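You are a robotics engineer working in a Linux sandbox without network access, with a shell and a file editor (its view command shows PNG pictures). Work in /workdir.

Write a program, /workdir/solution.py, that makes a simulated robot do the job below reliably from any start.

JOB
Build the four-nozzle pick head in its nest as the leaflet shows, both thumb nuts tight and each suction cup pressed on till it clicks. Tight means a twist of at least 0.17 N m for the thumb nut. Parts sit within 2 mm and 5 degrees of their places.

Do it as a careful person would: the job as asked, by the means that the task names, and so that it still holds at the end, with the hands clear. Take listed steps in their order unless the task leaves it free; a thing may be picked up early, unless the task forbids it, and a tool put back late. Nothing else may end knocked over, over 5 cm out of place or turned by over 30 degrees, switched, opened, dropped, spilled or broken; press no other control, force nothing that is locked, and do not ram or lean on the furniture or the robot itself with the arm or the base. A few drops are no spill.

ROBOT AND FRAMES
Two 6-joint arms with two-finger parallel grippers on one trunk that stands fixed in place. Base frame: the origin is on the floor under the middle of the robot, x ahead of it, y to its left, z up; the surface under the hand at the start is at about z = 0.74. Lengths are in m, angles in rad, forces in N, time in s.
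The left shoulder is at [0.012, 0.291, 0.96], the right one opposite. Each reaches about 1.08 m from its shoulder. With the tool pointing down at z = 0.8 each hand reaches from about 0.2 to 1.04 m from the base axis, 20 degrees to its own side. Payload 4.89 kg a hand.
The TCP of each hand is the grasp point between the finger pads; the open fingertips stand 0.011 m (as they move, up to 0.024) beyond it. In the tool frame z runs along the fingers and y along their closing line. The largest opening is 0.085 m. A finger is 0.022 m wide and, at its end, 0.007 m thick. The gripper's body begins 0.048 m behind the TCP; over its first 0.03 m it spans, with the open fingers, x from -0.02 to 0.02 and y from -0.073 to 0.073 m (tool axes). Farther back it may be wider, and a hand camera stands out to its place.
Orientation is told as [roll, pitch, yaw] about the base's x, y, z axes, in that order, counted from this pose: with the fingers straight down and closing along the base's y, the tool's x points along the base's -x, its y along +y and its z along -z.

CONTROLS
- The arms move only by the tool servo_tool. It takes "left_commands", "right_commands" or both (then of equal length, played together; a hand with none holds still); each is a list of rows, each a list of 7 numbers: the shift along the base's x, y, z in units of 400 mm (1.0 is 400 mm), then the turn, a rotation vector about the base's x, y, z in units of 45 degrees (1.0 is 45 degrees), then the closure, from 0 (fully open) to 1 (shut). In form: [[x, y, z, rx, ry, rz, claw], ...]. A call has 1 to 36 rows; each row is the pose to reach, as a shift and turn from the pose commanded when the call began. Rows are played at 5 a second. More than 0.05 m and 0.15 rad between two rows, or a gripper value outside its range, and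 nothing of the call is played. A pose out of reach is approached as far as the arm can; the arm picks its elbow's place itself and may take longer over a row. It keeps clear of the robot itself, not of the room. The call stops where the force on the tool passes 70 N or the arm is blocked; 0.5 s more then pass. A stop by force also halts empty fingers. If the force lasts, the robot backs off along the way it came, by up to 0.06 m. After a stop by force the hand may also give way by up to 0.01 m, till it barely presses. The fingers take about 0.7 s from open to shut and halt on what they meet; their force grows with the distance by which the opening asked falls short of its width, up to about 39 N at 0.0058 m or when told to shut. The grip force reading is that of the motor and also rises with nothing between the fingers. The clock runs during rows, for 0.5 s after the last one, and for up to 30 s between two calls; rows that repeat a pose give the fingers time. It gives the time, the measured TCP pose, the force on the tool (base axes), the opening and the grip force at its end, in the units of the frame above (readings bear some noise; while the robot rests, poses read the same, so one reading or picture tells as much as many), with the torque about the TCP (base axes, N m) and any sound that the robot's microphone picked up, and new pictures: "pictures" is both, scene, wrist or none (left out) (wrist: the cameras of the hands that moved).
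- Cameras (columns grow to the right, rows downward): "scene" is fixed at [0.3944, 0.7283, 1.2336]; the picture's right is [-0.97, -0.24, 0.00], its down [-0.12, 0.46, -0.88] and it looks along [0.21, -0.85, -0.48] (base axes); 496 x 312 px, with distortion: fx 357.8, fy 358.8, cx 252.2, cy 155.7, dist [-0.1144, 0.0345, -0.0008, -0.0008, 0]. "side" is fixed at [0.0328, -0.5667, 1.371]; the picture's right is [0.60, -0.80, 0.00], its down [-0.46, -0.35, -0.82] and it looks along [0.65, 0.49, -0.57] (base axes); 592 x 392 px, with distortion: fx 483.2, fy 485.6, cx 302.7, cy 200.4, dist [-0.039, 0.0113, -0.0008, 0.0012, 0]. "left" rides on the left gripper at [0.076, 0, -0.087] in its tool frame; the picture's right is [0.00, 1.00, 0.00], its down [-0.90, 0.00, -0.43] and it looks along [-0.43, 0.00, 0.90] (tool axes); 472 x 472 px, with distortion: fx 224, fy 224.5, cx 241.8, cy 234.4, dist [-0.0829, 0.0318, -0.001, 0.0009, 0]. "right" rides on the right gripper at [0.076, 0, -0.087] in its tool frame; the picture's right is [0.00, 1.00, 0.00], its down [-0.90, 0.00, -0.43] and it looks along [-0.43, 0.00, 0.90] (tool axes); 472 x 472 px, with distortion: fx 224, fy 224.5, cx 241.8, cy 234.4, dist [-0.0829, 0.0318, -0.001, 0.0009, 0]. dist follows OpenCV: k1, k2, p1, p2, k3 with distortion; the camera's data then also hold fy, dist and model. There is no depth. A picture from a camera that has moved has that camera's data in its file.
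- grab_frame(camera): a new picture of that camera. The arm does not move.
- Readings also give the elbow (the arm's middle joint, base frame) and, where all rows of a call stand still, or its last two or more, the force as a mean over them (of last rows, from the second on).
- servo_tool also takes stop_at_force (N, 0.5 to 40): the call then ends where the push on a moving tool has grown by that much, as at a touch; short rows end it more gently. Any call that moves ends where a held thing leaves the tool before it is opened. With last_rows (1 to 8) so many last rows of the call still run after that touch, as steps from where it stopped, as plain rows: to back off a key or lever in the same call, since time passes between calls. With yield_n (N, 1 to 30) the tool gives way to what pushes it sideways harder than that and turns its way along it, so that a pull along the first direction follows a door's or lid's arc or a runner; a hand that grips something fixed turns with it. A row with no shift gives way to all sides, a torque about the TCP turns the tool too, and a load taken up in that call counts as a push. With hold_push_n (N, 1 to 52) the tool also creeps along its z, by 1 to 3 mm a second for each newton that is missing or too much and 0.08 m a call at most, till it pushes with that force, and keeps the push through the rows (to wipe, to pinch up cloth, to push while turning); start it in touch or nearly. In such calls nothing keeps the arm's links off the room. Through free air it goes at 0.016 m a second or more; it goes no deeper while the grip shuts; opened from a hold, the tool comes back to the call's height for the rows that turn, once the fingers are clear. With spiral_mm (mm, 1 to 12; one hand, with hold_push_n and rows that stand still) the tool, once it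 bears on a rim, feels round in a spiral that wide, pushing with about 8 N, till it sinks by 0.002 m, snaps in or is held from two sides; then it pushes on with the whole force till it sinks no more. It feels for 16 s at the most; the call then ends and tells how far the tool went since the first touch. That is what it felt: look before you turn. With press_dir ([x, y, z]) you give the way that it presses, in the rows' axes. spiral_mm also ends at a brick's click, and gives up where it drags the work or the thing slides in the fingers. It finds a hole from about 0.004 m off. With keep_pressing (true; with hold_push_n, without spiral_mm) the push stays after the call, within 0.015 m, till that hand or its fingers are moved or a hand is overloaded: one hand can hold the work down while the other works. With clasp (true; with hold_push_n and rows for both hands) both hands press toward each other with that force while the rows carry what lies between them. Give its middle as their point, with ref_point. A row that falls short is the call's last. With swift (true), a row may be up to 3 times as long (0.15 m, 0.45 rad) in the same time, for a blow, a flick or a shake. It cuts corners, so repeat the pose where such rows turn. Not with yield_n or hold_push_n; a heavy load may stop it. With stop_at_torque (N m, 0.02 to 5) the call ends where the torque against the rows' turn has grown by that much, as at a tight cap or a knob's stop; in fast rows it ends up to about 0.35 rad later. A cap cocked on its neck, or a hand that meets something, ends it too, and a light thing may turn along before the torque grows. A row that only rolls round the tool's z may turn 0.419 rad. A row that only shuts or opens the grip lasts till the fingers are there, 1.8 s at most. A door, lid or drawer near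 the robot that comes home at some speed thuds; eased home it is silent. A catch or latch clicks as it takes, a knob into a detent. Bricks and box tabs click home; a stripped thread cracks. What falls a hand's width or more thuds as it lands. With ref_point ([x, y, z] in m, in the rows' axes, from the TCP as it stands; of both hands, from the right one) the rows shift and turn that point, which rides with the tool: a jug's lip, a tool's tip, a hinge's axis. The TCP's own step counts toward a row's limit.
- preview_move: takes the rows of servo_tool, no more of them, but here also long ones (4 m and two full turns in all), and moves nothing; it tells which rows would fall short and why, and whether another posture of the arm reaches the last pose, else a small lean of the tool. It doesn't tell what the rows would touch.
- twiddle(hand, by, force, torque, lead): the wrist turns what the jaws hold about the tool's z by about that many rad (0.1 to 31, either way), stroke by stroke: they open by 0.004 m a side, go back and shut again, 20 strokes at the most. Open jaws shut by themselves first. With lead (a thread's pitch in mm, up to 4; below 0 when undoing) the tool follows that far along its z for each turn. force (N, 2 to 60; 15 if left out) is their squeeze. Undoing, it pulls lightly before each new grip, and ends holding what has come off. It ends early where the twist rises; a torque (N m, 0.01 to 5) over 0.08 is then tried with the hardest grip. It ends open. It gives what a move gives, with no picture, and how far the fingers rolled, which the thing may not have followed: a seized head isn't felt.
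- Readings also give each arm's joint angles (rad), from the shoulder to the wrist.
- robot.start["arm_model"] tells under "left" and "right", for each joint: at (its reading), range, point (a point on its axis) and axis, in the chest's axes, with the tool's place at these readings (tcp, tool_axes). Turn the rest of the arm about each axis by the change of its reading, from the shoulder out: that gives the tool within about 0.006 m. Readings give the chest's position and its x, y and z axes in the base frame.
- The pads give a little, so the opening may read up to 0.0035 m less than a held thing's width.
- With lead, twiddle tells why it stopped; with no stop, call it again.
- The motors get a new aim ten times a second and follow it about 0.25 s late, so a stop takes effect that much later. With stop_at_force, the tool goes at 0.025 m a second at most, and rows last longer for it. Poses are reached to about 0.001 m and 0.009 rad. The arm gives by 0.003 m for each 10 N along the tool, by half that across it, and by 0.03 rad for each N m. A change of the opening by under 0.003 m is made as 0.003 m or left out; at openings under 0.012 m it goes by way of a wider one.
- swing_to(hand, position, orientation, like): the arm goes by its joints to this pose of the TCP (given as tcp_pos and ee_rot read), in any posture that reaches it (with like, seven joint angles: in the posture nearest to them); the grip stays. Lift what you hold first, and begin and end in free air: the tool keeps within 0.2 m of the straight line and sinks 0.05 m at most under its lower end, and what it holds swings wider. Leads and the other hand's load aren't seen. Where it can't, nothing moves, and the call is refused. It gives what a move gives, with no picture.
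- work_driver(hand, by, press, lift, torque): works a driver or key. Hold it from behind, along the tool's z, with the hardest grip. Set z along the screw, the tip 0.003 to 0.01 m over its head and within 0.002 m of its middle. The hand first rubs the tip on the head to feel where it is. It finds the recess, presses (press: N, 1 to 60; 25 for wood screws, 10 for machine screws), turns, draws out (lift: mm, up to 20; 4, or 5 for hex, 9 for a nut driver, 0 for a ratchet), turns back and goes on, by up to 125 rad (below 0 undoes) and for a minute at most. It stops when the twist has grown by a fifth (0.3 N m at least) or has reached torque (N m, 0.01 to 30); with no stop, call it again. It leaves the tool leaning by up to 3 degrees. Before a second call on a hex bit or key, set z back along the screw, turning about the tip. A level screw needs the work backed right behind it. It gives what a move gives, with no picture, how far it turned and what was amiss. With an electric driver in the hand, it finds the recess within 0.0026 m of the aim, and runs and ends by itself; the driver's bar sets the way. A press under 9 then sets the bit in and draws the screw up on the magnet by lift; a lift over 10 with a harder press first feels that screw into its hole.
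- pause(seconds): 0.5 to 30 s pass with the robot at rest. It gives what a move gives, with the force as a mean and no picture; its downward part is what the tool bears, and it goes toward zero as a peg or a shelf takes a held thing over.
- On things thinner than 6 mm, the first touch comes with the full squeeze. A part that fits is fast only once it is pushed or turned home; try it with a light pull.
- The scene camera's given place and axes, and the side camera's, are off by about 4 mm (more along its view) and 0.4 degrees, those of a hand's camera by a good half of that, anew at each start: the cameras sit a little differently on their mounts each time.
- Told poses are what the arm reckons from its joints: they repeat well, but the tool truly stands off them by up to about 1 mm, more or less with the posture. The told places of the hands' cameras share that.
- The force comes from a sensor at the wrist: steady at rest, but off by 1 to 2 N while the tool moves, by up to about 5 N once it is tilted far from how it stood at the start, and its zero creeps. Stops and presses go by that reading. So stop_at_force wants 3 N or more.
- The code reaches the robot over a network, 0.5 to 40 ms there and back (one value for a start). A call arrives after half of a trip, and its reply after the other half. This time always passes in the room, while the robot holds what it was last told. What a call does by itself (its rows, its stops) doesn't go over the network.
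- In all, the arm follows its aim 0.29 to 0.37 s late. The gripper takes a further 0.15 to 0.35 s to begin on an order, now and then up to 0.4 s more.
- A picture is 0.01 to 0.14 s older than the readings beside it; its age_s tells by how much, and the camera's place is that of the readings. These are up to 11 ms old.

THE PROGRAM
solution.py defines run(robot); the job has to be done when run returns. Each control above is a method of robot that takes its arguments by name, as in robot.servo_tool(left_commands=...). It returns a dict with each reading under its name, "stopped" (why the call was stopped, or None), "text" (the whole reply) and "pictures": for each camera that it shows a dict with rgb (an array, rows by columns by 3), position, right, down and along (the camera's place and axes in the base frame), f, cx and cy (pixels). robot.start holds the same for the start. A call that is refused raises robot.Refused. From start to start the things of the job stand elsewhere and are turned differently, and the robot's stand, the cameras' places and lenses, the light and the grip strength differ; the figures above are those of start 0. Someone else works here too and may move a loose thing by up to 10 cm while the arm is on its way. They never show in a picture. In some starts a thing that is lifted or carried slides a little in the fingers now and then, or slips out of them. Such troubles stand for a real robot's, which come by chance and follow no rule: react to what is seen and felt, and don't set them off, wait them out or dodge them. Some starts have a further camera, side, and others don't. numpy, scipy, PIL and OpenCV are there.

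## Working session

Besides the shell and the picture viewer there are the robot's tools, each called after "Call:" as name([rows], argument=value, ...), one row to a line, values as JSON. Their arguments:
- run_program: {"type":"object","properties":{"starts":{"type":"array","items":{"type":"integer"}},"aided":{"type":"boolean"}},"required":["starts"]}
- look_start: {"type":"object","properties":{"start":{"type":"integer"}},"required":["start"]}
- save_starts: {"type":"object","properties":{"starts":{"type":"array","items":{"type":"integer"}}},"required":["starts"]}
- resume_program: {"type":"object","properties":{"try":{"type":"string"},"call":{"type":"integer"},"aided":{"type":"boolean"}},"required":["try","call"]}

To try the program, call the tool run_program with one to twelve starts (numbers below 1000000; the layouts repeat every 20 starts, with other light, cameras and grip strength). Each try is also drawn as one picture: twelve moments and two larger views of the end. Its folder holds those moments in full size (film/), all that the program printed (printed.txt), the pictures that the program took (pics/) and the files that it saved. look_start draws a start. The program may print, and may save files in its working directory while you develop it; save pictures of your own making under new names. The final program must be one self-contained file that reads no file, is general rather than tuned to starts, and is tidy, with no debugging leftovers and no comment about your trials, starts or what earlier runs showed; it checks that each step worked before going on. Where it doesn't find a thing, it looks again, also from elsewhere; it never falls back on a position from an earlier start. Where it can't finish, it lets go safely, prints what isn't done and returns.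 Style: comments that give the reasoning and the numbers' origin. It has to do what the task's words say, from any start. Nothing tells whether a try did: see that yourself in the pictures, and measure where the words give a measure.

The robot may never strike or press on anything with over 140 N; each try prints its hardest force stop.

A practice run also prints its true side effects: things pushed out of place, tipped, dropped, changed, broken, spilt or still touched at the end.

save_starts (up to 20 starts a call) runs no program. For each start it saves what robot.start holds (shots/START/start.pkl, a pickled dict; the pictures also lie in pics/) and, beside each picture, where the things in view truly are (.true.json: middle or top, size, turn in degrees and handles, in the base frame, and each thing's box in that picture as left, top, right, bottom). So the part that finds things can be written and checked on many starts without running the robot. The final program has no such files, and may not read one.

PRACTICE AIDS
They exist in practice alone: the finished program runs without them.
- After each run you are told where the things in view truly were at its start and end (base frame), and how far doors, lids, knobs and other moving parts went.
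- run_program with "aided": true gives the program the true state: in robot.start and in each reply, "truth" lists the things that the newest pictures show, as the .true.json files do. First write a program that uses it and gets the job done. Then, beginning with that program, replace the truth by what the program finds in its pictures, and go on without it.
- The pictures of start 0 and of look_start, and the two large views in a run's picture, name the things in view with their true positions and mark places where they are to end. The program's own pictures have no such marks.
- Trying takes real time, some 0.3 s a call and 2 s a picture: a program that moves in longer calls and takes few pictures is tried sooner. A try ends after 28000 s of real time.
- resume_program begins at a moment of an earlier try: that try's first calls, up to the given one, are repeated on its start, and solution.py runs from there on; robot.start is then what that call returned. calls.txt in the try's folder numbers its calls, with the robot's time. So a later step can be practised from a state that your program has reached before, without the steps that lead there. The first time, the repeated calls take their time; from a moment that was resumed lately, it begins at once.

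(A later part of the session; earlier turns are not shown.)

```bash
cd /workdir && cat src/30_things.py src/40_fit.py
```

```text
# ---------------------------------------------------------------- the things and their shapes
# All sizes were measured by fitting outlines to calibrated pictures. Tables are in mm.

# Weights on (light, red, blue) that are higher on a thing than on what lies round it.
BRIGHT, DARK, PALE = (1.0, 0.0, 0.0), (-1.0, 0.0, 0.0), (0.6, 1.5, -1.5)
RED, BRASS, BLUE = (0.0, 0.9, 0.0), (0.0, 0.2, -1.5), (-0.25, -0.9, 0.9)
RUBBER = (-0.45, 1.8, -1.8)     # dark, and a little warmer than the nest's black
STEEL = (0.8, 1.5, -1.5)        # brighter than the nest and warmer than the bench

PITCHES = np.array([-39.0, -13.0, 13.0, 39.0]) / 1000       # nozzle places 1 to 4 along the block
STUDS = np.array([-76.0, 76.0]) / 1000
RACK_HOLES = np.array([[x, 25.9, 4.0] for x in (-63, -21, 21, 63)]) / 1000
RACK_DEPTH = 0.014
COLLAR = 0.027                                              # its middle, from a shaft's foot

# Round parts: tint, bore radius at the foot and at the top, convex pieces as (height, radius) rings.
ROUND = {
    "bush": (BRASS, (4.0, 4.0), [[(0.2, 7.8), (25.8, 7.8)]]),
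    "sleeve": (RED, (3.3, 3.3), [[(0.2, 6.9), (33.8, 6.9)]]),
    "nut": (DARK, (3.0, 3.0), [[(0.2, 7.0), (4.0, 7.0)], [(4.2, 12.1), (14.0, 12.1)]]),
    "black cup": (RUBBER, (0.0, 0.0), [[(0.2, 6.3), (12.0, 6.3)], [(11.5, 6.0), (13.5, 7.6), (21.0, 9.9)]]),
    "blue cup": (BLUE, (0.0, 0.0), [[(0.2, 6.0), (10.0, 6.0), (11.5, 5.2)], [(10.0, 5.2), (15.5, 5.2)],
                                    [(15.0, 5.1), (20.0, 7.8), (21.0, 7.8)]]),
    "shaft": (STEEL, (0.0, 0.0), [[(0.2, 4.0), (8.0, 4.0), (16.0, 4.0), (24.0, 4.0)], [(22.0, 7.4), (32.0, 7.4)],
                                 [(30.0, 4.5), (43.0, 4.5), (57.5, 4.0), (65.8, 3.2)]]),
}
HEIGHT = {"bush": 0.026, "sleeve": 0.034, "nut": 0.014, "black cup": 0.021, "blue cup": 0.021, "shaft": 0.066,
          "block": 0.024, "bar": 0.008}
WIDTH = {"block": 0.034, "bar": 0.026}
TINT = {"nest": DARK, "rack": PALE, "shaft rack": PALE, "block": PALE, "bar": BLUE,
        **{kind: row[0] for kind, row in ROUND.items()}}
SURE = 0.6          # pictures rate a part 0.6 to 0.95 where it is, and other shapes below 0.5
RING = np.array([heading(a) for a in np.arange(32) * np.pi / 16])


def rectangle(x0, x1, y0, y1, z, skip, tint, side=0):
    """Edge points about 7 mm apart, as rows: place, outward direction, tint, side. `side` says
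    where the camera has to be for the edge to stand out: 1 inside, -1 outside, 0 anywhere."""
    corners = np.array([[x0, y0, z], [x1, y0, z], [x1, y1, z], [x0, y1, z]], float)
    rows = []
    for a, b in zip(corners, np.roll(corners, -1, 0)):
        length, along = np.linalg.norm(b - a), unit(b - a)
        for s in np.linspace(skip, length - skip, int(length / 7) + 2):
            rows.append([*(a + s * along) / 1000, *cross(along, UP), *tint, side])
    return rows


def circles(xs, y, z, radius, tint):
    return [[*np.array([x, y / 1000, z / 1000]) + out * radius / 1000, *out, *tint, 0] for x in xs for out in RING[::2]]


# Flat things: x along, z up from the foot. The nest's origin is the middle of its pocket, and its
# yellow label lies toward -y. A leaflet's origin is the middle of its lower edge.
EDGES = {kind: np.array(rows) for kind, rows in {
    "nest": rectangle(-112, 112, -34, 30, 9.3, 8, DARK, 1) + rectangle(-86.3, 86.3, -17.5, 17.5, 16, 3, DARK, -1)
    + rectangle(-30.2, 30.2, -33.1, -25.8, 10.6, 1.5, BRASS),
    "block": rectangle(-86, 86, -17, 17, 24, 3, BRIGHT) + circles(PITCHES, 0, 24, 7.9, DARK),
    "bar": rectangle(-86, 86, -13, 13, 8, 5, BLUE, 1) + circles(PITCHES, 0, 8, 4.3, DARK) + circles(STUDS, 0, 8, 3.3, DARK),
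    "rack": rectangle(-84, 84, -50, 50, 10, 8, PALE, 1),
    "shaft rack": rectangle(-84, 84, -50, 50, 18, 8, PALE, 1),
}.items()}

# Upright solids: middle x, y, half lengths, corner radius, top.
SOLIDS = {kind: np.array(rows, float) / 1000 for kind, rows in {
    "nest": [(0, -2, 108, 28, 4, 10), (0, 21.5, 94, 4, 0, 16), (0, -21.5, 94, 4, 0, 16), (90, 0, 4, 25, 0, 16),
             (-90, 0, 4, 25, 0, 16)] + [(x, y, 0, 0, 3.5, 13) for x in (-103, 103) for y in (-25, 21)],
    "block": [(0, 0, 86, 17, 0, 24), (0, 0, 93, 5, 0, 17), (-76, 0, 0, 0, 3, 74), (76, 0, 0, 0, 3, 74)],
    "bar": [(0, 0, 83, 10, 3, 8)],
    "rack": [(0, 0, 79, 45, 5, 10)] + [(x, y, 0, 0, 2.5, 15) for x in (-63, -21, 21, 63) for y in (-26, 26)],
    "shaft rack": [(0, 0, 79, 45, 5, 18)] + [(x, -26, 0, 0, 3.8, 23) for x in (-63, -21, 21, 63)],
}.items()}


def distance_to(solids, points):
    """Distance from each point to the nearest solid, below zero inside. A solid is a row
    (x, y, yaw, half length, half width, corner radius, top) and reaches down to the bench."""
    if not len(solids):
        return np.full(points.shape[:-1], 1.0)
    if len(solids) > 1 and points.size * len(solids) > 3e5:     # one by one, to save memory
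        return functools.reduce(np.minimum, (distance_to(solid[None], points) for solid in solids))
    x, y, yaw, half_length, half_width, radius, top = solids.T
    dx, dy = points[..., 0, None] - x, points[..., 1, None] - y
    a = np.abs(dx * np.cos(yaw) + dy * np.sin(yaw)) - half_length
    b = np.abs(dy * np.cos(yaw) - dx * np.sin(yaw)) - half_width
    beside = np.hypot(np.maximum(a, 0), np.maximum(b, 0)) + np.minimum(np.maximum(a, b), 0) - radius
    above = points[..., 2, None] - top
    return np.min(np.hypot(np.maximum(beside, 0), np.maximum(above, 0)) + np.minimum(np.maximum(beside, above), 0), -1)


def solids_near(things, point, radius):
    solids = np.vstack([np.zeros((0, 7))] + [thing.solids() for thing in things])
    reach = radius + np.hypot(solids[:, 3], solids[:, 4]) + solids[:, 5]
    return solids[np.hypot(*(solids[:, :2] - point[:2]).T) < reach]


def along_axis(axis):
    return turn(swing_onto(UP, axis)) if axis[2] > -0.999 else np.diag([1.0, -1.0, -1.0])


class Thing:
    """A part or fixture: `pos` is the middle of its foot, and the z of `axes` points to its top."""

    def __init__(self, kind, pos, axes=np.eye(3), fitted=False, racked=False):
        self.kind, self.pos, self.axes = kind, np.array(pos, float), np.array(axes, float)
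        self.round = kind in ROUND
        self.fitted = fitted                # built into the pick head
        self.racked = racked                # a shaft in a hole of its rack
        self.score = 0.0                    # how well the pictures bore it out
        self.views = []                     # close views of it where it now is

    yaw = property(lambda self: np.arctan2(self.axes[1, 0], self.axes[0, 0]))
    axis = property(lambda self: self.axes[:, 2])
    course = property(lambda self: np.arctan2(self.axis[1], self.axis[0]))      # where its top points, if it lies
    middle = property(lambda self: self.pos + self.axis * HEIGHT.get(self.kind, 0.02) / 2)
    upright = property(lambda self: self.axis[2] > 0.96)
    lying = property(lambda self: abs(self.axis[2]) < 0.96)
    on_side = property(lambda self: not self.round and abs(self.axes[2, 1]) > abs(self.axes[2, 2]))
    level = property(lambda self: abs(self.axis[2]) < 1e-4)

    @property
    def ready(self):
        """Whether its stance is known well enough to fit it from there. A fallen shaft can't be stood
        on the bench first, so lying level has to do."""
        return self.axis[2] > 0.999 or (self.kind == "shaft" and self.level)

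    @property
    def in_doubt(self):
        """Whether a small part needs a closer look before it is taken."""
        return self.round and not (self.views or self.racked) and (self.score < SURE or not self.upright)

    def copy(self, shift=0.0):
        twin = Thing(self.kind, self.pos + shift, self.axes, self.fitted, self.racked)
        twin.score = self.score
        return twin

    def flipped(self):
        """The part the other way round; a shaft keeps its collar's place."""
        return Thing(self.kind, self.world(UP * (2 * COLLAR if self.kind == "shaft" else HEIGHT[self.kind])),
                     self.axes * [1, -1, -1])

    def over(self, place):
        """The part with its middle over a place and its lowest point as high as that."""
        return self.copy(place - np.append(self.middle[:2], self.foothold()[2]))

    def world(self, local):
        return self.pos + np.asarray(local) @ self.axes.T

    def local(self, points):
        return (points - self.pos) @ self.axes

    def hulls(self, slimmer=0.0):
        """Points that span a part's convex pieces; the block's studs come after its body."""
        if self.round:
            return [self.world(np.vstack([h / 1000 * UP + (r / 1000 - slimmer) * RING for h, r in piece]))
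                    for piece in ROUND[self.kind][2]]
        half = WIDTH[self.kind] / 2
        body = [[x, y, z] for x in np.linspace(-0.086, 0.086, 27) for y in (-half, 0, half) for z in (0, HEIGHT[self.kind])]
        studs = [np.vstack([[x, 0, h] + 0.0024 * RING[::4] for h in (0.022, 0.074)]) for x in STUDS if self.kind == "block"]
        return [self.world(piece) for piece in [body] + studs]

    def corners(self):
        """Points on a part's surface, to keep it clear of others."""
        return np.vstack(self.hulls())[::4 if self.round else 1]

    def foothold(self):
        """The middle of where a part touches the ground."""
        corners = np.vstack(self.hulls())
        return corners[corners[:, 2] < corners[:, 2].min() + 0.0004].mean(0) - UP * 0.0002 * self.round

    def solids(self):
        if self.round and not self.lying:
            return np.array([[*hull.mean(0)[:2], 0, 0, 0, np.hypot(*self.local(hull).T[:2]).max(), hull[:, 2].max()]
                             for hull in self.hulls()])
        if not self.round and self.axis[2] > 0.9999:
            return np.array([[*self.world([x, y, 0])[:2], self.yaw, a, b, r, self.pos[2] + top]
                             for x, y, a, b, r, top in SOLIDS[self.kind]])
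        yaw = self.course if self.round else self.yaw
        bounds = [(hull.min(0), hull.max(0)) for hull in (hull @ turn(UP * yaw) for hull in self.hulls())]
        return np.array([[*(turn(UP * yaw) @ (low + high))[:2] / 2, yaw, *(high - low)[:2] / 2, 0, high[2]]
                         for low, high in bounds])

    def silhouette(self, view, slimmer):
        """Points on the rim of a part as a view shows it, and their outward normals in the picture."""
        pieces = []
        for corners in self.hulls(slimmer):
            uv = view.project(corners)
            order = cv2.convexHull(uv.astype(np.float32), returnPoints=False)[:, 0]
            order = np.append(order, order[0])
            steps = np.diff(uv[order], axis=0)
            normals = unit(steps[:, ::-1] * [1, -1])
            run = np.append(0, np.cumsum(np.hypot(*steps.T)))
            at = np.interp(np.linspace(0, run[-1], 40, endpoint=False), run, np.arange(len(run)))
            i, rest = at.astype(int), at[:, None] % 1
            pieces.append((corners[order[i]] * (1 - rest) + corners[order[i + 1]] * rest, normals[i],
                           uv[order[:-1]], normals))
        points, normals = [], []
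        for piece in pieces:
            uv, keep = view.project(piece[0]), np.ones(40, bool)
            for other in pieces:
                if other is not piece:
                    keep &= np.max(np.sum((uv[:, None] - other[2]) * other[3], -1), 1) > -0.1
            points.append(piece[0][keep])
            normals.append(piece[1][keep])
        return np.vstack(points), np.vstack(normals)

    def outline(self, view):
        """The edges that a view should show: points, their outward normals in the picture, tints."""
        facing, tint = unit(view.place - self.middle) @ self.axis, TINT[self.kind]
        if self.round:
            bore = ROUND[self.kind][1][int(facing > 0)]
            depth = HEIGHT[self.kind] * 1000 - 0.5 if facing > 0 else 0.5
            rows = np.array(circles([0.0], 0, depth, bore, DARK))[:None if bore and abs(facing) > 0.55 else 0]
        elif self.upright:
            rows = EDGES[self.kind]
        else:
            rows = EDGES[self.kind][(EDGES[self.kind][:, 6:9] == DARK).all(1) & (facing > 0.55)]
        points, out = self.world(rows[:, :3]), rows[:, 3:6] @ self.axes.T
        keep = rows[:, 9] * np.sum((view.place - points) * out, 1) <= 0
        edges = [(points[keep], view.normals(points[keep], out[keep], self.axis), rows[keep, 6:9])]
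        if self.round or not self.upright:
            # At its rim steel mirrors what is behind it, so it looks slimmer than it is.
            points, normals = self.silhouette(view, 0.0009 * (tint == STEEL and self.lying))
            edges.append((points, normals, np.tile(tint, (len(points), 1))))
        return tuple(np.vstack(column) for column in zip(*edges))


# ---------------------------------------------------------------- fitting outlines to pictures

def visible_outline(thing, view, others):
    """The outline less what the hand, the picture's border or the solids `others` hide."""
    points, normals, tints = thing.outline(view)
    keep = view.sees(points)
    if len(others) and keep.any():
        ways = unit(view.place - points)
        length = np.clip((others[:, 6].max() - points[:, 2].min()) / max(ways[:, 2].min(), 0.1), 0.003, 0.12)
        rays = points[:, None] + ways[:, None] * np.arange(0.002, length, 0.004)[:, None]
        keep &= distance_to(others, rays).min(1) > -0.0005
    if thing.kind == "shaft" and not thing.lying:
        tints = tints * 0.0                 # it mirrors what it stands on and glints, so a step of either sign counts
    elif thing.kind == "shaft":
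        tints = steel_against(sample(view.logs, view.project(points) + normals * 0.004 * view.scale(thing.middle)))
    return points[keep], normals[keep], tints[keep]


def steel_against(logs):
    """The tint of steel before a ground of these colours. The racks and the block outshine it; where
    they are in shade, or before brass, a step of either sign counts."""
    light, warm = logs[..., :1], logs[..., 1:2] - logs[..., 2:] > 0.15
    return np.where(warm & (light > -0.55), np.multiply(DARK, light > 0), STEEL)


def contrast(step, tints):
    """How much a step in the colour logs looks like going from the thing to its surroundings."""
    return np.where(tints.any(-1), np.sum(step * tints, -1), np.linalg.norm(step * [0.7, 1.5, 1.5], axis=-1))


def find_edges(view, points, normals, tints, reach):
    """Looks `reach` pixels either way along each normal for the sharpest step in colour that has
    the right sign. Returns how far out it lies and whether there is one."""
    steps = np.arange(-np.ceil(2 * reach) - 2.5, np.ceil(2 * reach) + 3) / 2
    lines = view.project(points)[:, None] + steps[:, None] * normals[:, None]
    lines = lines + np.array([-0.8, 0, 0.8])[:, None, None, None] * (normals[:, ::-1] * [1, -1])[:, None]
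    rgb, logs = sample(view.rgb, lines).mean(0), sample(view.logs, lines).mean(0)
    slope = np.linalg.norm(rgb[:, 3:] - rgb[:, :-3], axis=2)
    fall = contrast(logs[:, :-3] - logs[:, 3:], tints[:, None])
    places = (steps[3:] + steps[:-3]) / 2
    peak = (slope[:, 1:-1] >= slope[:, :-2]) & (slope[:, 1:-1] >= slope[:, 2:]) & (fall[:, 1:-1] > 0.05)
    merit = peak * np.sqrt(np.abs(slope * fall))[:, 1:-1] / (1 + (places[1:-1] / (reach + 1)) ** 2)
    k, i = np.arange(len(points)), merit.argmax(1) + 1
    a, b, c = slope[k, i - 1], slope[k, i], slope[k, i + 1]
    return places[i] + 0.25 * (a - c) / np.minimum(a - 2 * b + c, -1e-6), merit.max(1) > 0


def measure(thing, view, others, reach):
    """For the edges found: points, pixels per metre of their shift along x, y and z, and misses in
    pixels."""
    points, normals, tints = visible_outline(thing, view, others)
    if not len(points):
        return points, points, np.zeros(0)
    miss, found = find_edges(view, points, normals, tints, reach)
    moved = view.project(points[:, None] + np.vstack([np.zeros(3), np.eye(3)]) * 1e-4)
    gain = np.sum((moved[:, 1:] - moved[:, :1]) * normals[:, None], 2) / 1e-4
    return points[found], gain[found], miss[found]


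def solve(rows, misses, spread, start, scale):
    """Least squares with Cauchy weights; `spread` and `start` are each unknown's prior width and
    its present distance from the prior's middle."""
    step = np.zeros(len(spread))
    for _ in range(6):
        weighted = rows / (1 + ((misses - rows @ step) / scale) ** 2)[:, None]
        step = np.linalg.solve(weighted.T @ rows + np.diag(spread ** -2.0), weighted.T @ misses - start / spread ** 2)
    return step


def nudge(thing, step):
    """Shifts a thing by step[:3] and turns it about its middle by step[3:]."""
    middle, rotation = thing.middle, turn(step[3:])
    thing.pos = middle + step[:3] + rotation @ (thing.pos - middle)
    thing.axes = rotation @ thing.axes


FLAT = np.eye(6)[[0, 1, 5]] * [[0.01], [0.01], [0.2]]       # the ways a thing may move, and how far
SLIDE = FLAT[:2]
RISE = np.eye(6)[[2]] * 0.005
FREE = np.eye(6) * [0.01, 0.01, 0.01, 0.2, 0.2, 0.2]


def refine(thing, views, others, ways, reaches=(3, 2, 1.5)):
    """Moves a thing along `ways` till its outline lies on the edges in the pictures."""
    for reach in reaches if views else ():
        found = [measure(thing, view, others, reach) for view in views]
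        points, gain, miss = (np.concatenate([f[i] for f in found]) for i in range(3))
        if len(miss) < 8:
            break
        rows = np.hstack([gain, np.cross(points - thing.middle, gain)]) @ ways.T
        nudge(thing, solve(rows, miss, np.ones(len(ways)), 0, 0.3 + reach / 5) @ ways)
    return thing


def calibrate(arms, things, views, reaches):
    """Fits the flat things, both camera mounts and both arms' offsets together. The priors are the
    errors that the robot's description gives: 0.25 degrees and 2.5 mm a mount, 1 mm an arm."""
    spread = np.concatenate([np.repeat([0.004, 0.0025, 0.0005], 3)] * 2 + [np.ones(3 * len(things))])
    for reach in reaches:
        rows, misses = [], []
        for k, thing in enumerate(things):
            others = solids_near([t for t in things if t is not thing], thing.pos, 0.15)
            for view in views:
                if np.linalg.norm(view.place - thing.pos) < 0.42:
                    points, gain, miss = measure(thing, view, others, reach)
                    row, a = np.zeros((len(miss), len(spread))), 9 * arms.index(view.arm)
                    row[:, a:a + 9] = -np.hstack([np.cross(points - view.place, gain) @ view.axes,
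                                                  gain @ view.tool_axes, gain])
                    row[:, 18 + 3 * k:21 + 3 * k] = np.hstack([gain, np.cross(points - thing.middle, gain)]) @ FLAT.T
                    rows.append(row)
                    misses.append(miss)
        start = np.concatenate([np.append(arm.mount, arm.offset) for arm in arms] + [np.zeros(3 * len(things))])
        # The edges of one picture share its pose error, so the priors count threefold against them.
        step = solve(np.vstack(rows), np.concatenate(misses), spread / 3, start, 0.3 + reach / 5)
        for i, arm in enumerate(arms):
            arm.mount, arm.offset = arm.mount + step[9 * i:9 * i + 6], arm.offset + step[9 * i + 6:9 * i + 9]
        for k, thing in enumerate(things):
            nudge(thing, step[18 + 3 * k:21 + 3 * k] @ FLAT)
        for view in views:
            view.refresh()
```

```bash
cd /workdir && cat src/50_find.py
```

```text
# ---------------------------------------------------------------- finding things

CELL = 0.002


class Mosaic:
    """The colours at a height over the bench, or over the solids on it, blended from the views; those
    from straight above count most."""

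    def __init__(self, views, height, low, high, sharp=12, solids=np.zeros((0, 7))):
        x, y = np.meshgrid(np.arange(low[0], high[0], CELL), np.arange(low[1], high[1], CELL), indexing="ij")
        self.points = np.stack([x, y, np.zeros_like(x)], -1)
        self.points[..., 2] = ground(solids, self.points) + height
        total, weight = np.zeros(x.shape + (3,), np.float32), np.zeros(x.shape, np.float32)
        for view in views:
            uv = view.project(self.points)
            share = sample(view.clear, uv) * unit(view.place - self.points)[..., 2] ** sharp
            total += share[..., None] * sample(view.logs, uv)
            weight += share
        self.seen = weight > 0.5 ** sharp
        self.logs = self.seen[..., None] * total / np.maximum(weight, 1e-9)[..., None]

    def best_match(self, image, shape, size, yaws):
        """Where a shape, a function of its own x and y that gives weights, fits an image best:
        score, place and yaw."""
        x, y = np.meshgrid(*[np.arange(-size, size + 1e-4, CELL, np.float32)] * 2, indexing="ij")
        best = (-np.inf, None, 0.0)
        for yaw in yaws:
            kernel = shape(x * np.cos(yaw) + y * np.sin(yaw), y * np.cos(yaw) - x * np.sin(yaw))
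            scores = cv2.filter2D(image.astype(np.float32), -1, kernel.astype(np.float32), borderType=cv2.BORDER_CONSTANT)
            if scores.max() > best[0]:
                best = (scores.max(), self.points[np.unravel_index(scores.argmax(), scores.shape)], yaw)
        return best[0], np.append(best[1][:2], BENCH), best[2]


def framed(half_length, half_width, frame=0.008):
    """Weights for a rectangle that stands out from a frame round it; a perfect match scores 1."""
    def shape(x, y):
        out = np.maximum(np.abs(x) - half_length, np.abs(y) - half_width)
        inside, border, ring = out < 0, (out < 0) & (out > -frame), (out > 0) & (out < frame)
        return 0.5 * inside / inside.sum() + 0.5 * border / border.sum() - ring / ring.sum()
    return shape


def shades(logs):
    """Soft masks for the colours of the job. In these logs the racks read (0.2, 0.2, -0.2), the bar
    (-0.4, -0.35, 0.45) and the nest (-1, 0.15, -0.1); shadows change the light but not the colour."""
    light, red, blue = np.moveaxis(logs, -1, 0)
    dark = ramp(-light, 0.3, 0.8) * ramp(red - blue, -0.15, 0.0) * ramp(-red, -0.55, -0.35) * ramp(blue, -0.4, -0.22)
    return {DARK: dark, RUBBER: dark,
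            STEEL: ramp(red - blue, -0.25, -0.1) * ramp(-red, -0.55, -0.35) * ramp(blue, -0.45, -0.3),
            PALE: ramp(red - blue, 0.1, 0.26) * ramp(light, -0.6, -0.3) * ramp(blue, -0.5, -0.35),
            BLUE: ramp(blue - red, 0.15, 0.55),
            RED: ramp(red, 0.45, 0.9) * ramp(red + blue, 0.2, 0.5),
            BRASS: ramp(-blue, 0.17, 0.3) * ramp(-red - 0.55 * blue, -0.14, -0.06) * ramp(red, 0.02, 0.08)}


# Half length, half width and height of the face that a flat thing shows from above.
FLAT_LOOKS = {"nest": (0.112, 0.032, 0.010), "rack": (0.084, 0.050, 0.014), "shaft rack": (0.084, 0.050, 0.018),
              "block": (0.087, 0.017, 0.022), "bar": (0.086, 0.013, 0.008)}


def find_flat(kind, views, low, high, known, allowed=None, rise=0.0):
    """The best place for a flat thing within an area, apart from the known things of its colour."""
    tint, (half_length, half_width, height) = TINT[kind], FLAT_LOOKS[kind]
    mosaic = Mosaic(views, height + rise, low, high)
    taken = distance_to(solids_near([t for t in known if TINT[t.kind] == tint], mosaic.points[0, 0], 2.0),
                        mosaic.points * [1, 1, 0]) < 0.002
    if allowed:
        taken |= ~allowed(mosaic.points)
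    score, place, yaw = mosaic.best_match(shades(mosaic.logs)[tint] * ~taken, framed(half_length, half_width),
                                          0.124, np.radians(np.arange(-180, 0, 3)))
    thing = Thing(kind, place, turn(UP * yaw))
    thing.score = score
    return thing


def ground(solids, points, pegs=False):
    """The height of what a part would rest on at these places; only a long one rests on pegs and studs."""
    height = np.full(points.shape[:-1], BENCH)
    for solid in solids[(solids[:, 3] + solids[:, 5] > 0.005) | pegs]:
        height = np.where(distance_to(solid[None], points * [1, 1, 0]) < 0, np.maximum(height, solid[6]), height)
    return height


def resting(kind, middle, level, axis=UP):
    """A round part with its axis along `axis`, its middle over a place and its lowest point on a level."""
    return Thing(kind, middle, along_axis(axis)).over(np.append(middle[:2], level))


def fallen_axes(kind):
    """The ways a part can lie: cups slope from lip to body, and a nut may lean on an edge."""
    rings = np.vstack(ROUND[kind][2])
    slope = (rings[-1, 1] - rings[0, 1]) / (rings[-1, 0] - rings[0, 0]) * ("cup" in kind)
    if kind == "nut":
        return [unit(heading(a) + UP * rise) for a in np.arange(10) * np.pi / 5 for rise in (0.2, 0.7, 1.8)] + [-UP]
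    if kind == "shaft":
        return []                           # see laid_shaft
    if kind in ("bush", "sleeve"):
        return [heading(a) for a in np.arange(10) * np.pi / 10]
    return [unit(heading(a) + UP * slope) for a in np.arange(20) * np.pi / 10] + [-UP]


def dropped(thing, along, solids):
    """A long part where it lies, at the slope along its length that brings its weight lowest. A shaft's
    weight is over its collar, so on even ground it lies level."""
    weight = thing.world(UP * (COLLAR + 0.002)) if thing.round else thing.middle
    points, slopes = np.vstack(thing.hulls()) - weight, np.linspace(-0.5, 0.5, 41)
    needs = ground(solids, weight + points, not thing.round) - points[:, 2] - slopes[:, None] * (points @ along)
    best = needs.max(1).argmin()
    rotation = turn(cross(along, UP) * np.arctan(slopes[best]))
    return Thing(thing.kind, np.append(weight[:2], needs[best].max()) + rotation @ (thing.pos - weight), rotation @ thing.axes)


def laid_shaft(middle, course, solids):
    return dropped(resting("shaft", middle, BENCH, heading(course)), heading(course), solids)


def ways_of(thing):
    """Upright parts can only slide; one that has fallen may rest on an edge, so it is free."""
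    if not thing.round:
        return FLAT
    if abs(thing.axis[2]) > 0.999:
        return SLIDE
    return np.vstack([SLIDE, RISE, np.hstack([np.zeros((2, 3)), 0.2 * thing.axes.T[:2]])])


def best_views(views, point, count=6):
    """The nearest views of a point, passing over those from a direction already taken."""
    chosen = []
    for view in sorted((v for v in views if v.sees(point)), key=lambda v: np.linalg.norm(v.place - point)):
        if all(unit(view.place - point) @ unit(v.place - point) < 0.985 for v in chosen):
            chosen.append(view)
    return chosen[:count]


def scan(thing, views, solids, radius):
    """Slides a part over the ground round its place, to where its outline has the most contrast."""
    steps = np.arange(-radius, radius + 1e-4, 0.0015)
    shifts = np.stack([*np.meshgrid(steps, steps), np.zeros((len(steps),) * 2)], -1).reshape(-1, 3)
    if thing.kind != "shaft" or thing.upright:
        shifts[:, 2] = ground(solids, thing.foothold() + shifts) - thing.foothold()[2]
    total, count = np.zeros(len(shifts)), 1
    for view in views:
        points, normals, tints = visible_outline(thing, view, solids)
        uv = view.project(points) + (view.project(thing.middle + shifts) - view.project(thing.middle))[:, None]
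        probe = normals * max(1.2, 0.001 * view.scale(thing.middle))
        fall = contrast(sample(view.logs, uv - probe) - sample(view.logs, uv + probe), tints)
        total, count = total + np.tanh(fall / 0.5).sum(1), count + len(points)
    thing.pos += shifts[total.argmax()]
    thing.score = total.max() / count
    return thing


def rate(thing, views, solids):
    """How well the pictures bear a thing out: the share of its outline that lies on an edge. A round
    part also has to stand out from what is round it there, and to have its colour."""
    votes, colours = [np.zeros(0)], [np.zeros(1)]
    for view in views:
        points, normals, tints = visible_outline(thing, view, solids)
        if len(points):
            miss, found = find_edges(view, points, normals, tints, 2)
            scale = view.scale(thing.middle)
            slack = 0.5 + 0.0003 * scale            # edge noise plus the arm's own error
            votes.append(found * np.exp(-0.5 * (miss / slack) ** 2))
            if thing.round:
                tint = TINT[thing.kind]
                inner, outer = (sample(view.logs, view.project(points) + normals * by * scale) for by in (-0.002, 0.0025))
                votes[-1] *= np.where(tints.any(1), ramp(contrast(inner - outer, tints), 0.05, 0.27), 1)
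                colours.append(shades(inner)[tint][(tints == tint).all(1) | (tint == STEEL)])
            if thing.kind == "shaft" and thing.lying:
                # Any straight edge would do for one of its sides, so both have to show.
                votes[-1] *= 1 - np.sum((votes[-1] @ normals / (votes[-1].sum() + 1e-6)) ** 2)
    votes = np.concatenate(votes)
    return votes.sum() / max(len(votes), 20) * (ramp(np.concatenate(colours).mean(), 0.15, 0.5) if thing.round else 1)


def slide_along(thing, views, solids):
    """Few edges tell a flat thing's place lengthwise, so a fit can come to rest short of it."""
    trials = [refine(thing.copy(by * thing.axes[:, 0]), views, solids, FLAT) for by in np.arange(-0.02, 0.021, 0.004)]
    best = max(trials, key=lambda trial: rate(trial, views, solids))
    thing.pos, thing.axes = best.pos, best.axes


def judge(thing, views, solids):
    """Rates a round part that was fitted freely, and so may have sunk into what it should rest on."""
    corners = np.vstack(thing.hulls())
    sunk = max(-distance_to(solids, corners).min(), BENCH - corners[:, 2].min())
    thing.score = rate(thing, views, solids) * ramp(-sunk, -0.0045, -0.003)
    return thing


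def identify(kinds, place, views, fixtures, radius=0.009, first=None):
    """The best guess at which of these kinds rests near a place, and how. Most stand upright."""
    views, solids = best_views(views, place), solids_near(fixtures, place, 0.1)
    best = Thing(kinds[0], place)
    for fallen in (False, True):
        guesses = [scan(resting(kind, place, ground(solids, place), axis), views[:4 if fallen else 6], solids, radius)
                   for kind in kinds for axis in (fallen_axes(kind) if fallen else [UP])]
        blank = all(t.score < 0.04 for t in guesses)
        if first and fallen != first.upright:
            guesses.append(first)
        for thing in sorted(guesses, key=lambda t: -t.score)[:4]:
            if thing.score > 0.05:
                refine(thing, views, solids, ways_of(thing), (4, 3, 2, 2, 1.5) if fallen else (3, 2, 1.5))
                if fallen and not thing.lying:
                    thing = resting(thing.kind, thing.middle, ground(solids, thing.middle), UP * np.sign(thing.axis[2]))
                    refine(thing, views, solids, SLIDE)
                best = max(best, judge(thing, views, solids), key=lambda t: t.score)
        if best.score > SURE + 0.1 or blank:
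            break
    return best


def tip_shows(shaft, views):
    """How plainly something stands out 30 to 37 mm from a shaft's collar, where only its tip reaches."""
    line, total = shaft.world(np.arange(0.057, 0.0641, 0.001)[:, None] * UP), 0.0
    for view in views:
        side = 0.007 * unit(cross(shaft.axis, view.place - shaft.middle))
        on, left, right = (sample(view.logs, view.project(line + k * side)) * [0.7, 1.5, 1.5] for k in (0, 1, -1))
        total += np.tanh(np.sqrt(np.maximum(np.sum((on - left) * (on - right), 1), 0)) / 0.3).mean()
    return total / max(len(views), 1)


def identify_shaft(place, course, views, fixtures):
    """The best fit of a fallen shaft near a place and along a course, either way round. Its glints pull
    a free fit astray, so it is also fitted as the ground would hold it."""
    views, solids = best_views(views, place), solids_near(fixtures, place, 0.1)
    shafts = []
    for half in (0, np.pi):
        guesses = [scan(laid_shaft(place + turn(UP * course) @ [x, y, 0], course + half, solids), views[:4], solids, 0.003)
                   for x in np.arange(-0.018, 0.019, 0.006) for y in (-0.006, 0, 0.006)]
        for shaft in sorted(guesses, key=lambda t: -t.score)[:3]:
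            for reaches in ((3, 3), (2, 1.5)):
                shaft = refine(laid_shaft(shaft.middle, shaft.course, solids), views, solids, FLAT, reaches)
            shafts += [shaft, refine(shaft.copy(), views, solids, ways_of(shaft), (3, 2, 1.5))]
    # The pictures give its slope to about 3 degrees; even ground gives it better.
    return max(shafts, key=lambda t: judge(t, views, solids).score + 0.06 * t.level
               + 0.3 * (tip_shows(t, views) - tip_shows(t.flipped(), views)))


def streaks(mosaic, free):
    """Place, course and strength of the grey streaks, as long as a shaft, that stand out on both sides."""
    grey = shades(mosaic.logs)[STEEL] * ramp(mosaic.logs[..., 0], -0.85, -0.55) * free
    x, y = np.meshgrid(*[np.arange(-0.046, 0.0461, CELL)] * 2, indexing="ij")
    courses, scores = np.arange(20) * np.pi / 20, []
    for course in courses:
        sides = [ndimage.shift(mosaic.logs, heading(course + np.pi / 2) * by / CELL, order=1) for by in (0.008, -0.008)]
        ridge = np.min([contrast(mosaic.logs - side, steel_against(side)) for side in sides], 0)
        along, across = np.abs(x * np.cos(course) + y * np.sin(course)), np.abs(y * np.cos(course) - x * np.sin(course))
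        line, beyond = (across < 0.002) & (along < 0.032), (across < 0.002) & (along > 0.036) & (along < 0.046)
        scores.append(cv2.filter2D(ramp(ridge, 0.05, 0.4) * grey, -1, line / line.sum() - 0.4 * beyond / beyond.sum()))
    best = np.max(scores, 0) + 1e-6 * mosaic.points[..., 0]         # no two alike
    peaks = (best == ndimage.maximum_filter(best, 9)) & (best > 0.35)
    rows = zip(mosaic.points[peaks], courses[np.argmax(scores, 0)[peaks]], best[peaks])
    return sorted(rows, key=lambda row: -row[2])[:14]


def blobs_of(tint, mosaic, free, fixtures):
    """The places where a colour makes a small blob, the plainest first."""
    image = shades(mosaic.logs)[tint]
    for thing in fixtures:
        # On a fixture of its own colour a part only shows as a darker spot.
        on = distance_to(thing.solids(), mosaic.points * [1, 1, 0])
        if (thing.kind, tint) in (("nest", DARK), ("bar", BLUE)) and (on < -0.003).any():
            light = mosaic.logs[..., 0]
            image = np.where(on < 0.002, image * ramp(np.median(light[on < -0.003]) - light, 0.05, 0.4), image)
        elif thing.kind == "block" and tint not in (RED, BRASS, BLUE):
            image = image * (on > 0.001)
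    # What a 30 mm square of the colour explains is no small part.
    image = ndimage.gaussian_filter(image * free, 2.2)
    blobs = image - np.maximum(ndimage.grey_opening(image, 15), 0.5 * ndimage.gaussian_filter(image, 7))
    peaks = (blobs == ndimage.maximum_filter(blobs, 7)) & (blobs > 0.06)
    return mosaic.points[peaks][np.argsort(-blobs[peaks])[:24]]


def busy_places(mosaic, free):
    """Places 18 mm apart on all that isn't plain, from the middle of the area outward."""
    detail = np.linalg.norm(mosaic.logs - ndimage.gaussian_filter(mosaic.logs, (3, 3, 0)), axis=-1) * free
    places = mosaic.points[4::9, 4::9][ndimage.uniform_filter(detail, 9)[4::9, 4::9] > 0.04]
    return places[np.argsort(np.linalg.norm(places - mosaic.points.mean((0, 1)), axis=1))[:200]]


def find_parts(wanted, views, low, high, scene, sought=None):
    """Up to wanted[kind] loose parts of each kind in an area, and the runners-up. Colour blobs give the
    candidates, and their outlines in the pictures decide. The kind that is sought is also tried
    wherever else something shows, as a part can hide on its own colour."""
    known, fixtures = [t for t in scene.things if t.round], scene.fixtures()
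    mosaic = Mosaic(views, 0.014, low, high, 6, solids_near([t for t in fixtures if t.fitted], np.zeros(3), 2.0))

    def beside(things):
        apart = distance_to(solids_near(things, mosaic.points[0, 0], 2.0), mosaic.points * [1, 1, 0]) > 0.001
        return apart & mosaic.seen & scene.open_bench(mosaic.points)

    free, found = beside(known), []
    trials = [([kind for kind in kinds if wanted[kind]], blobs_of(TINT[kinds[0]], mosaic, free, fixtures))
              for kinds in (["sleeve"], ["bush"], ["blue cup"], ["nut", "black cup"])]
    for place, course, strength in streaks(mosaic, beside([t for t in known if t not in fixtures])) if wanted["shaft"] else ():
        shaft = identify_shaft(place, course, views, fixtures)
        shaft.score *= 0.5 + 0.6 * strength
        if shaft.score > 0.27 and all(np.linalg.norm(shaft.middle - other) > 0.012 for other in scene.refuted):
            found.append(shaft)
    # A shaft that fell lies; only one that somebody moved may stand, and from above it looks like much else.
    if wanted.get(sought) and not (sought == "shaft" and found):
        trials.append(([sought], busy_places(mosaic, free)))
    for kinds, places in trials:
        for place in places:
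            sure = [t for t in found if t.score > SURE]
            short = any(sum(t.kind == kind for t in sure) < wanted[kind] for kind in kinds)
            if short and all(np.linalg.norm((t.middle - place)[:2]) > 0.012 for t in sure):
                thing = identify(kinds, place, views, fixtures)
                ruled_out = [t.middle for t in known + sure] + scene.refuted * bool(thing.score < SURE + 0.1)
                if thing.score > 0.3 and all(np.linalg.norm(thing.middle - other) > 0.012 for other in ruled_out):
                    found.append(thing)
    parts, hunches = [], []
    for thing in sorted(found, key=lambda t: -t.score):
        if all(np.linalg.norm(thing.middle - t.middle) > 0.012 for t in parts):
            (parts if sum(t.kind == thing.kind for t in parts) < wanted[thing.kind] else hunches).append(thing)
    return parts, hunches


def settle(kind, views, low, high, scene):
    """Finds a flat thing in an area: level on the bench or, as the block or the bar may have fallen,
    on top of something, askew or on its side."""
    best = Thing(kind, np.zeros(3))
    for rise in (0.0, 0.02, 0.06)[:3 if kind in WIDTH else 1]:
        guess = find_flat(kind, views, low, high, scene.things, scene.open_bench, rise)
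        near, solids = best_views(views, guess.middle, 8), solids_near(scene.things, guess.middle, 0.15)
        trials = [(guess.copy(), FLAT, 0.0)]
        for roll in np.radians([0, 25, -25, 55, -55, 90, -90]) if kind in WIDTH else ():
            rolled = Thing(kind, guess.pos, guess.axes @ turn([roll, 0.0, 0.0])).over(guess.pos + UP * rise)
            trials += [(thing, FREE, 0.08) for thing in (dropped(rolled, guess.axes[:, 0], solids), rolled)]
        for thing, ways, handicap in trials:
            refine(thing, near, solids, ways, (8, 6, 4, 3, 2, 1.5))
            thing.score = rate(thing, near, solids) - handicap
            best = max(best, thing, key=lambda t: t.score)
            if best.score > 0.72:
                return best
    return best


def groove_on_top(bush, views):
    """Whether the end taken as a bush's top is the one with the groove, a dark line 20.7 mm up."""
    around, along = np.linspace(-0.9, 0.9, 9)[:, None, None], np.arange(-2.4, 2.5, 0.4)[:, None] / 1000
    dips = np.zeros(2)
    for view in views:
        front = unit(bush.local(view.place) * [1, 1, 0])
        wall = 0.008 * (np.cos(around) * front + np.sin(around) * cross(UP, front))
        for end, height in enumerate((0.0207, HEIGHT["bush"] - 0.0207)):
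            points = bush.world(wall + UP * (height + along))
            light = sample(view.logs[..., 0], view.project(points)).mean(0)
            dips[end] += view.sees(points).all() * (min(light[:5].max(), light[-5:].max()) - light[3:-3].min())
    return dips[0] >= dips[1]


def find_leaflet(views, nest, right, left):
    """The middle of a leaflet's lower edge and its yaw: 0.424 m of white with the bench before it,
    behind the nest and between two limits beside it. What the views don't reach counts neither way."""
    def shape(x, y):
        board, before = (np.abs(x) < 0.212) & (y > 0) & (y < 0.02), (np.abs(x) < 0.222) & (y > -0.01) & (y < 0.02)
        return board / board.sum() - (before & ~board) / (before & ~board).sum()
    mosaic = Mosaic(views, 0.003, nest.pos[:2] + [0.06, right], nest.pos[:2] + [0.36, left])
    white = (shades(mosaic.logs)[PALE] - 0.3) * mosaic.seen
    _, place, yaw = mosaic.best_match(white, shape, 0.224, np.radians(np.arange(-110, -69, 2)))
    return Thing("leaflet", place, turn(UP * yaw))
```

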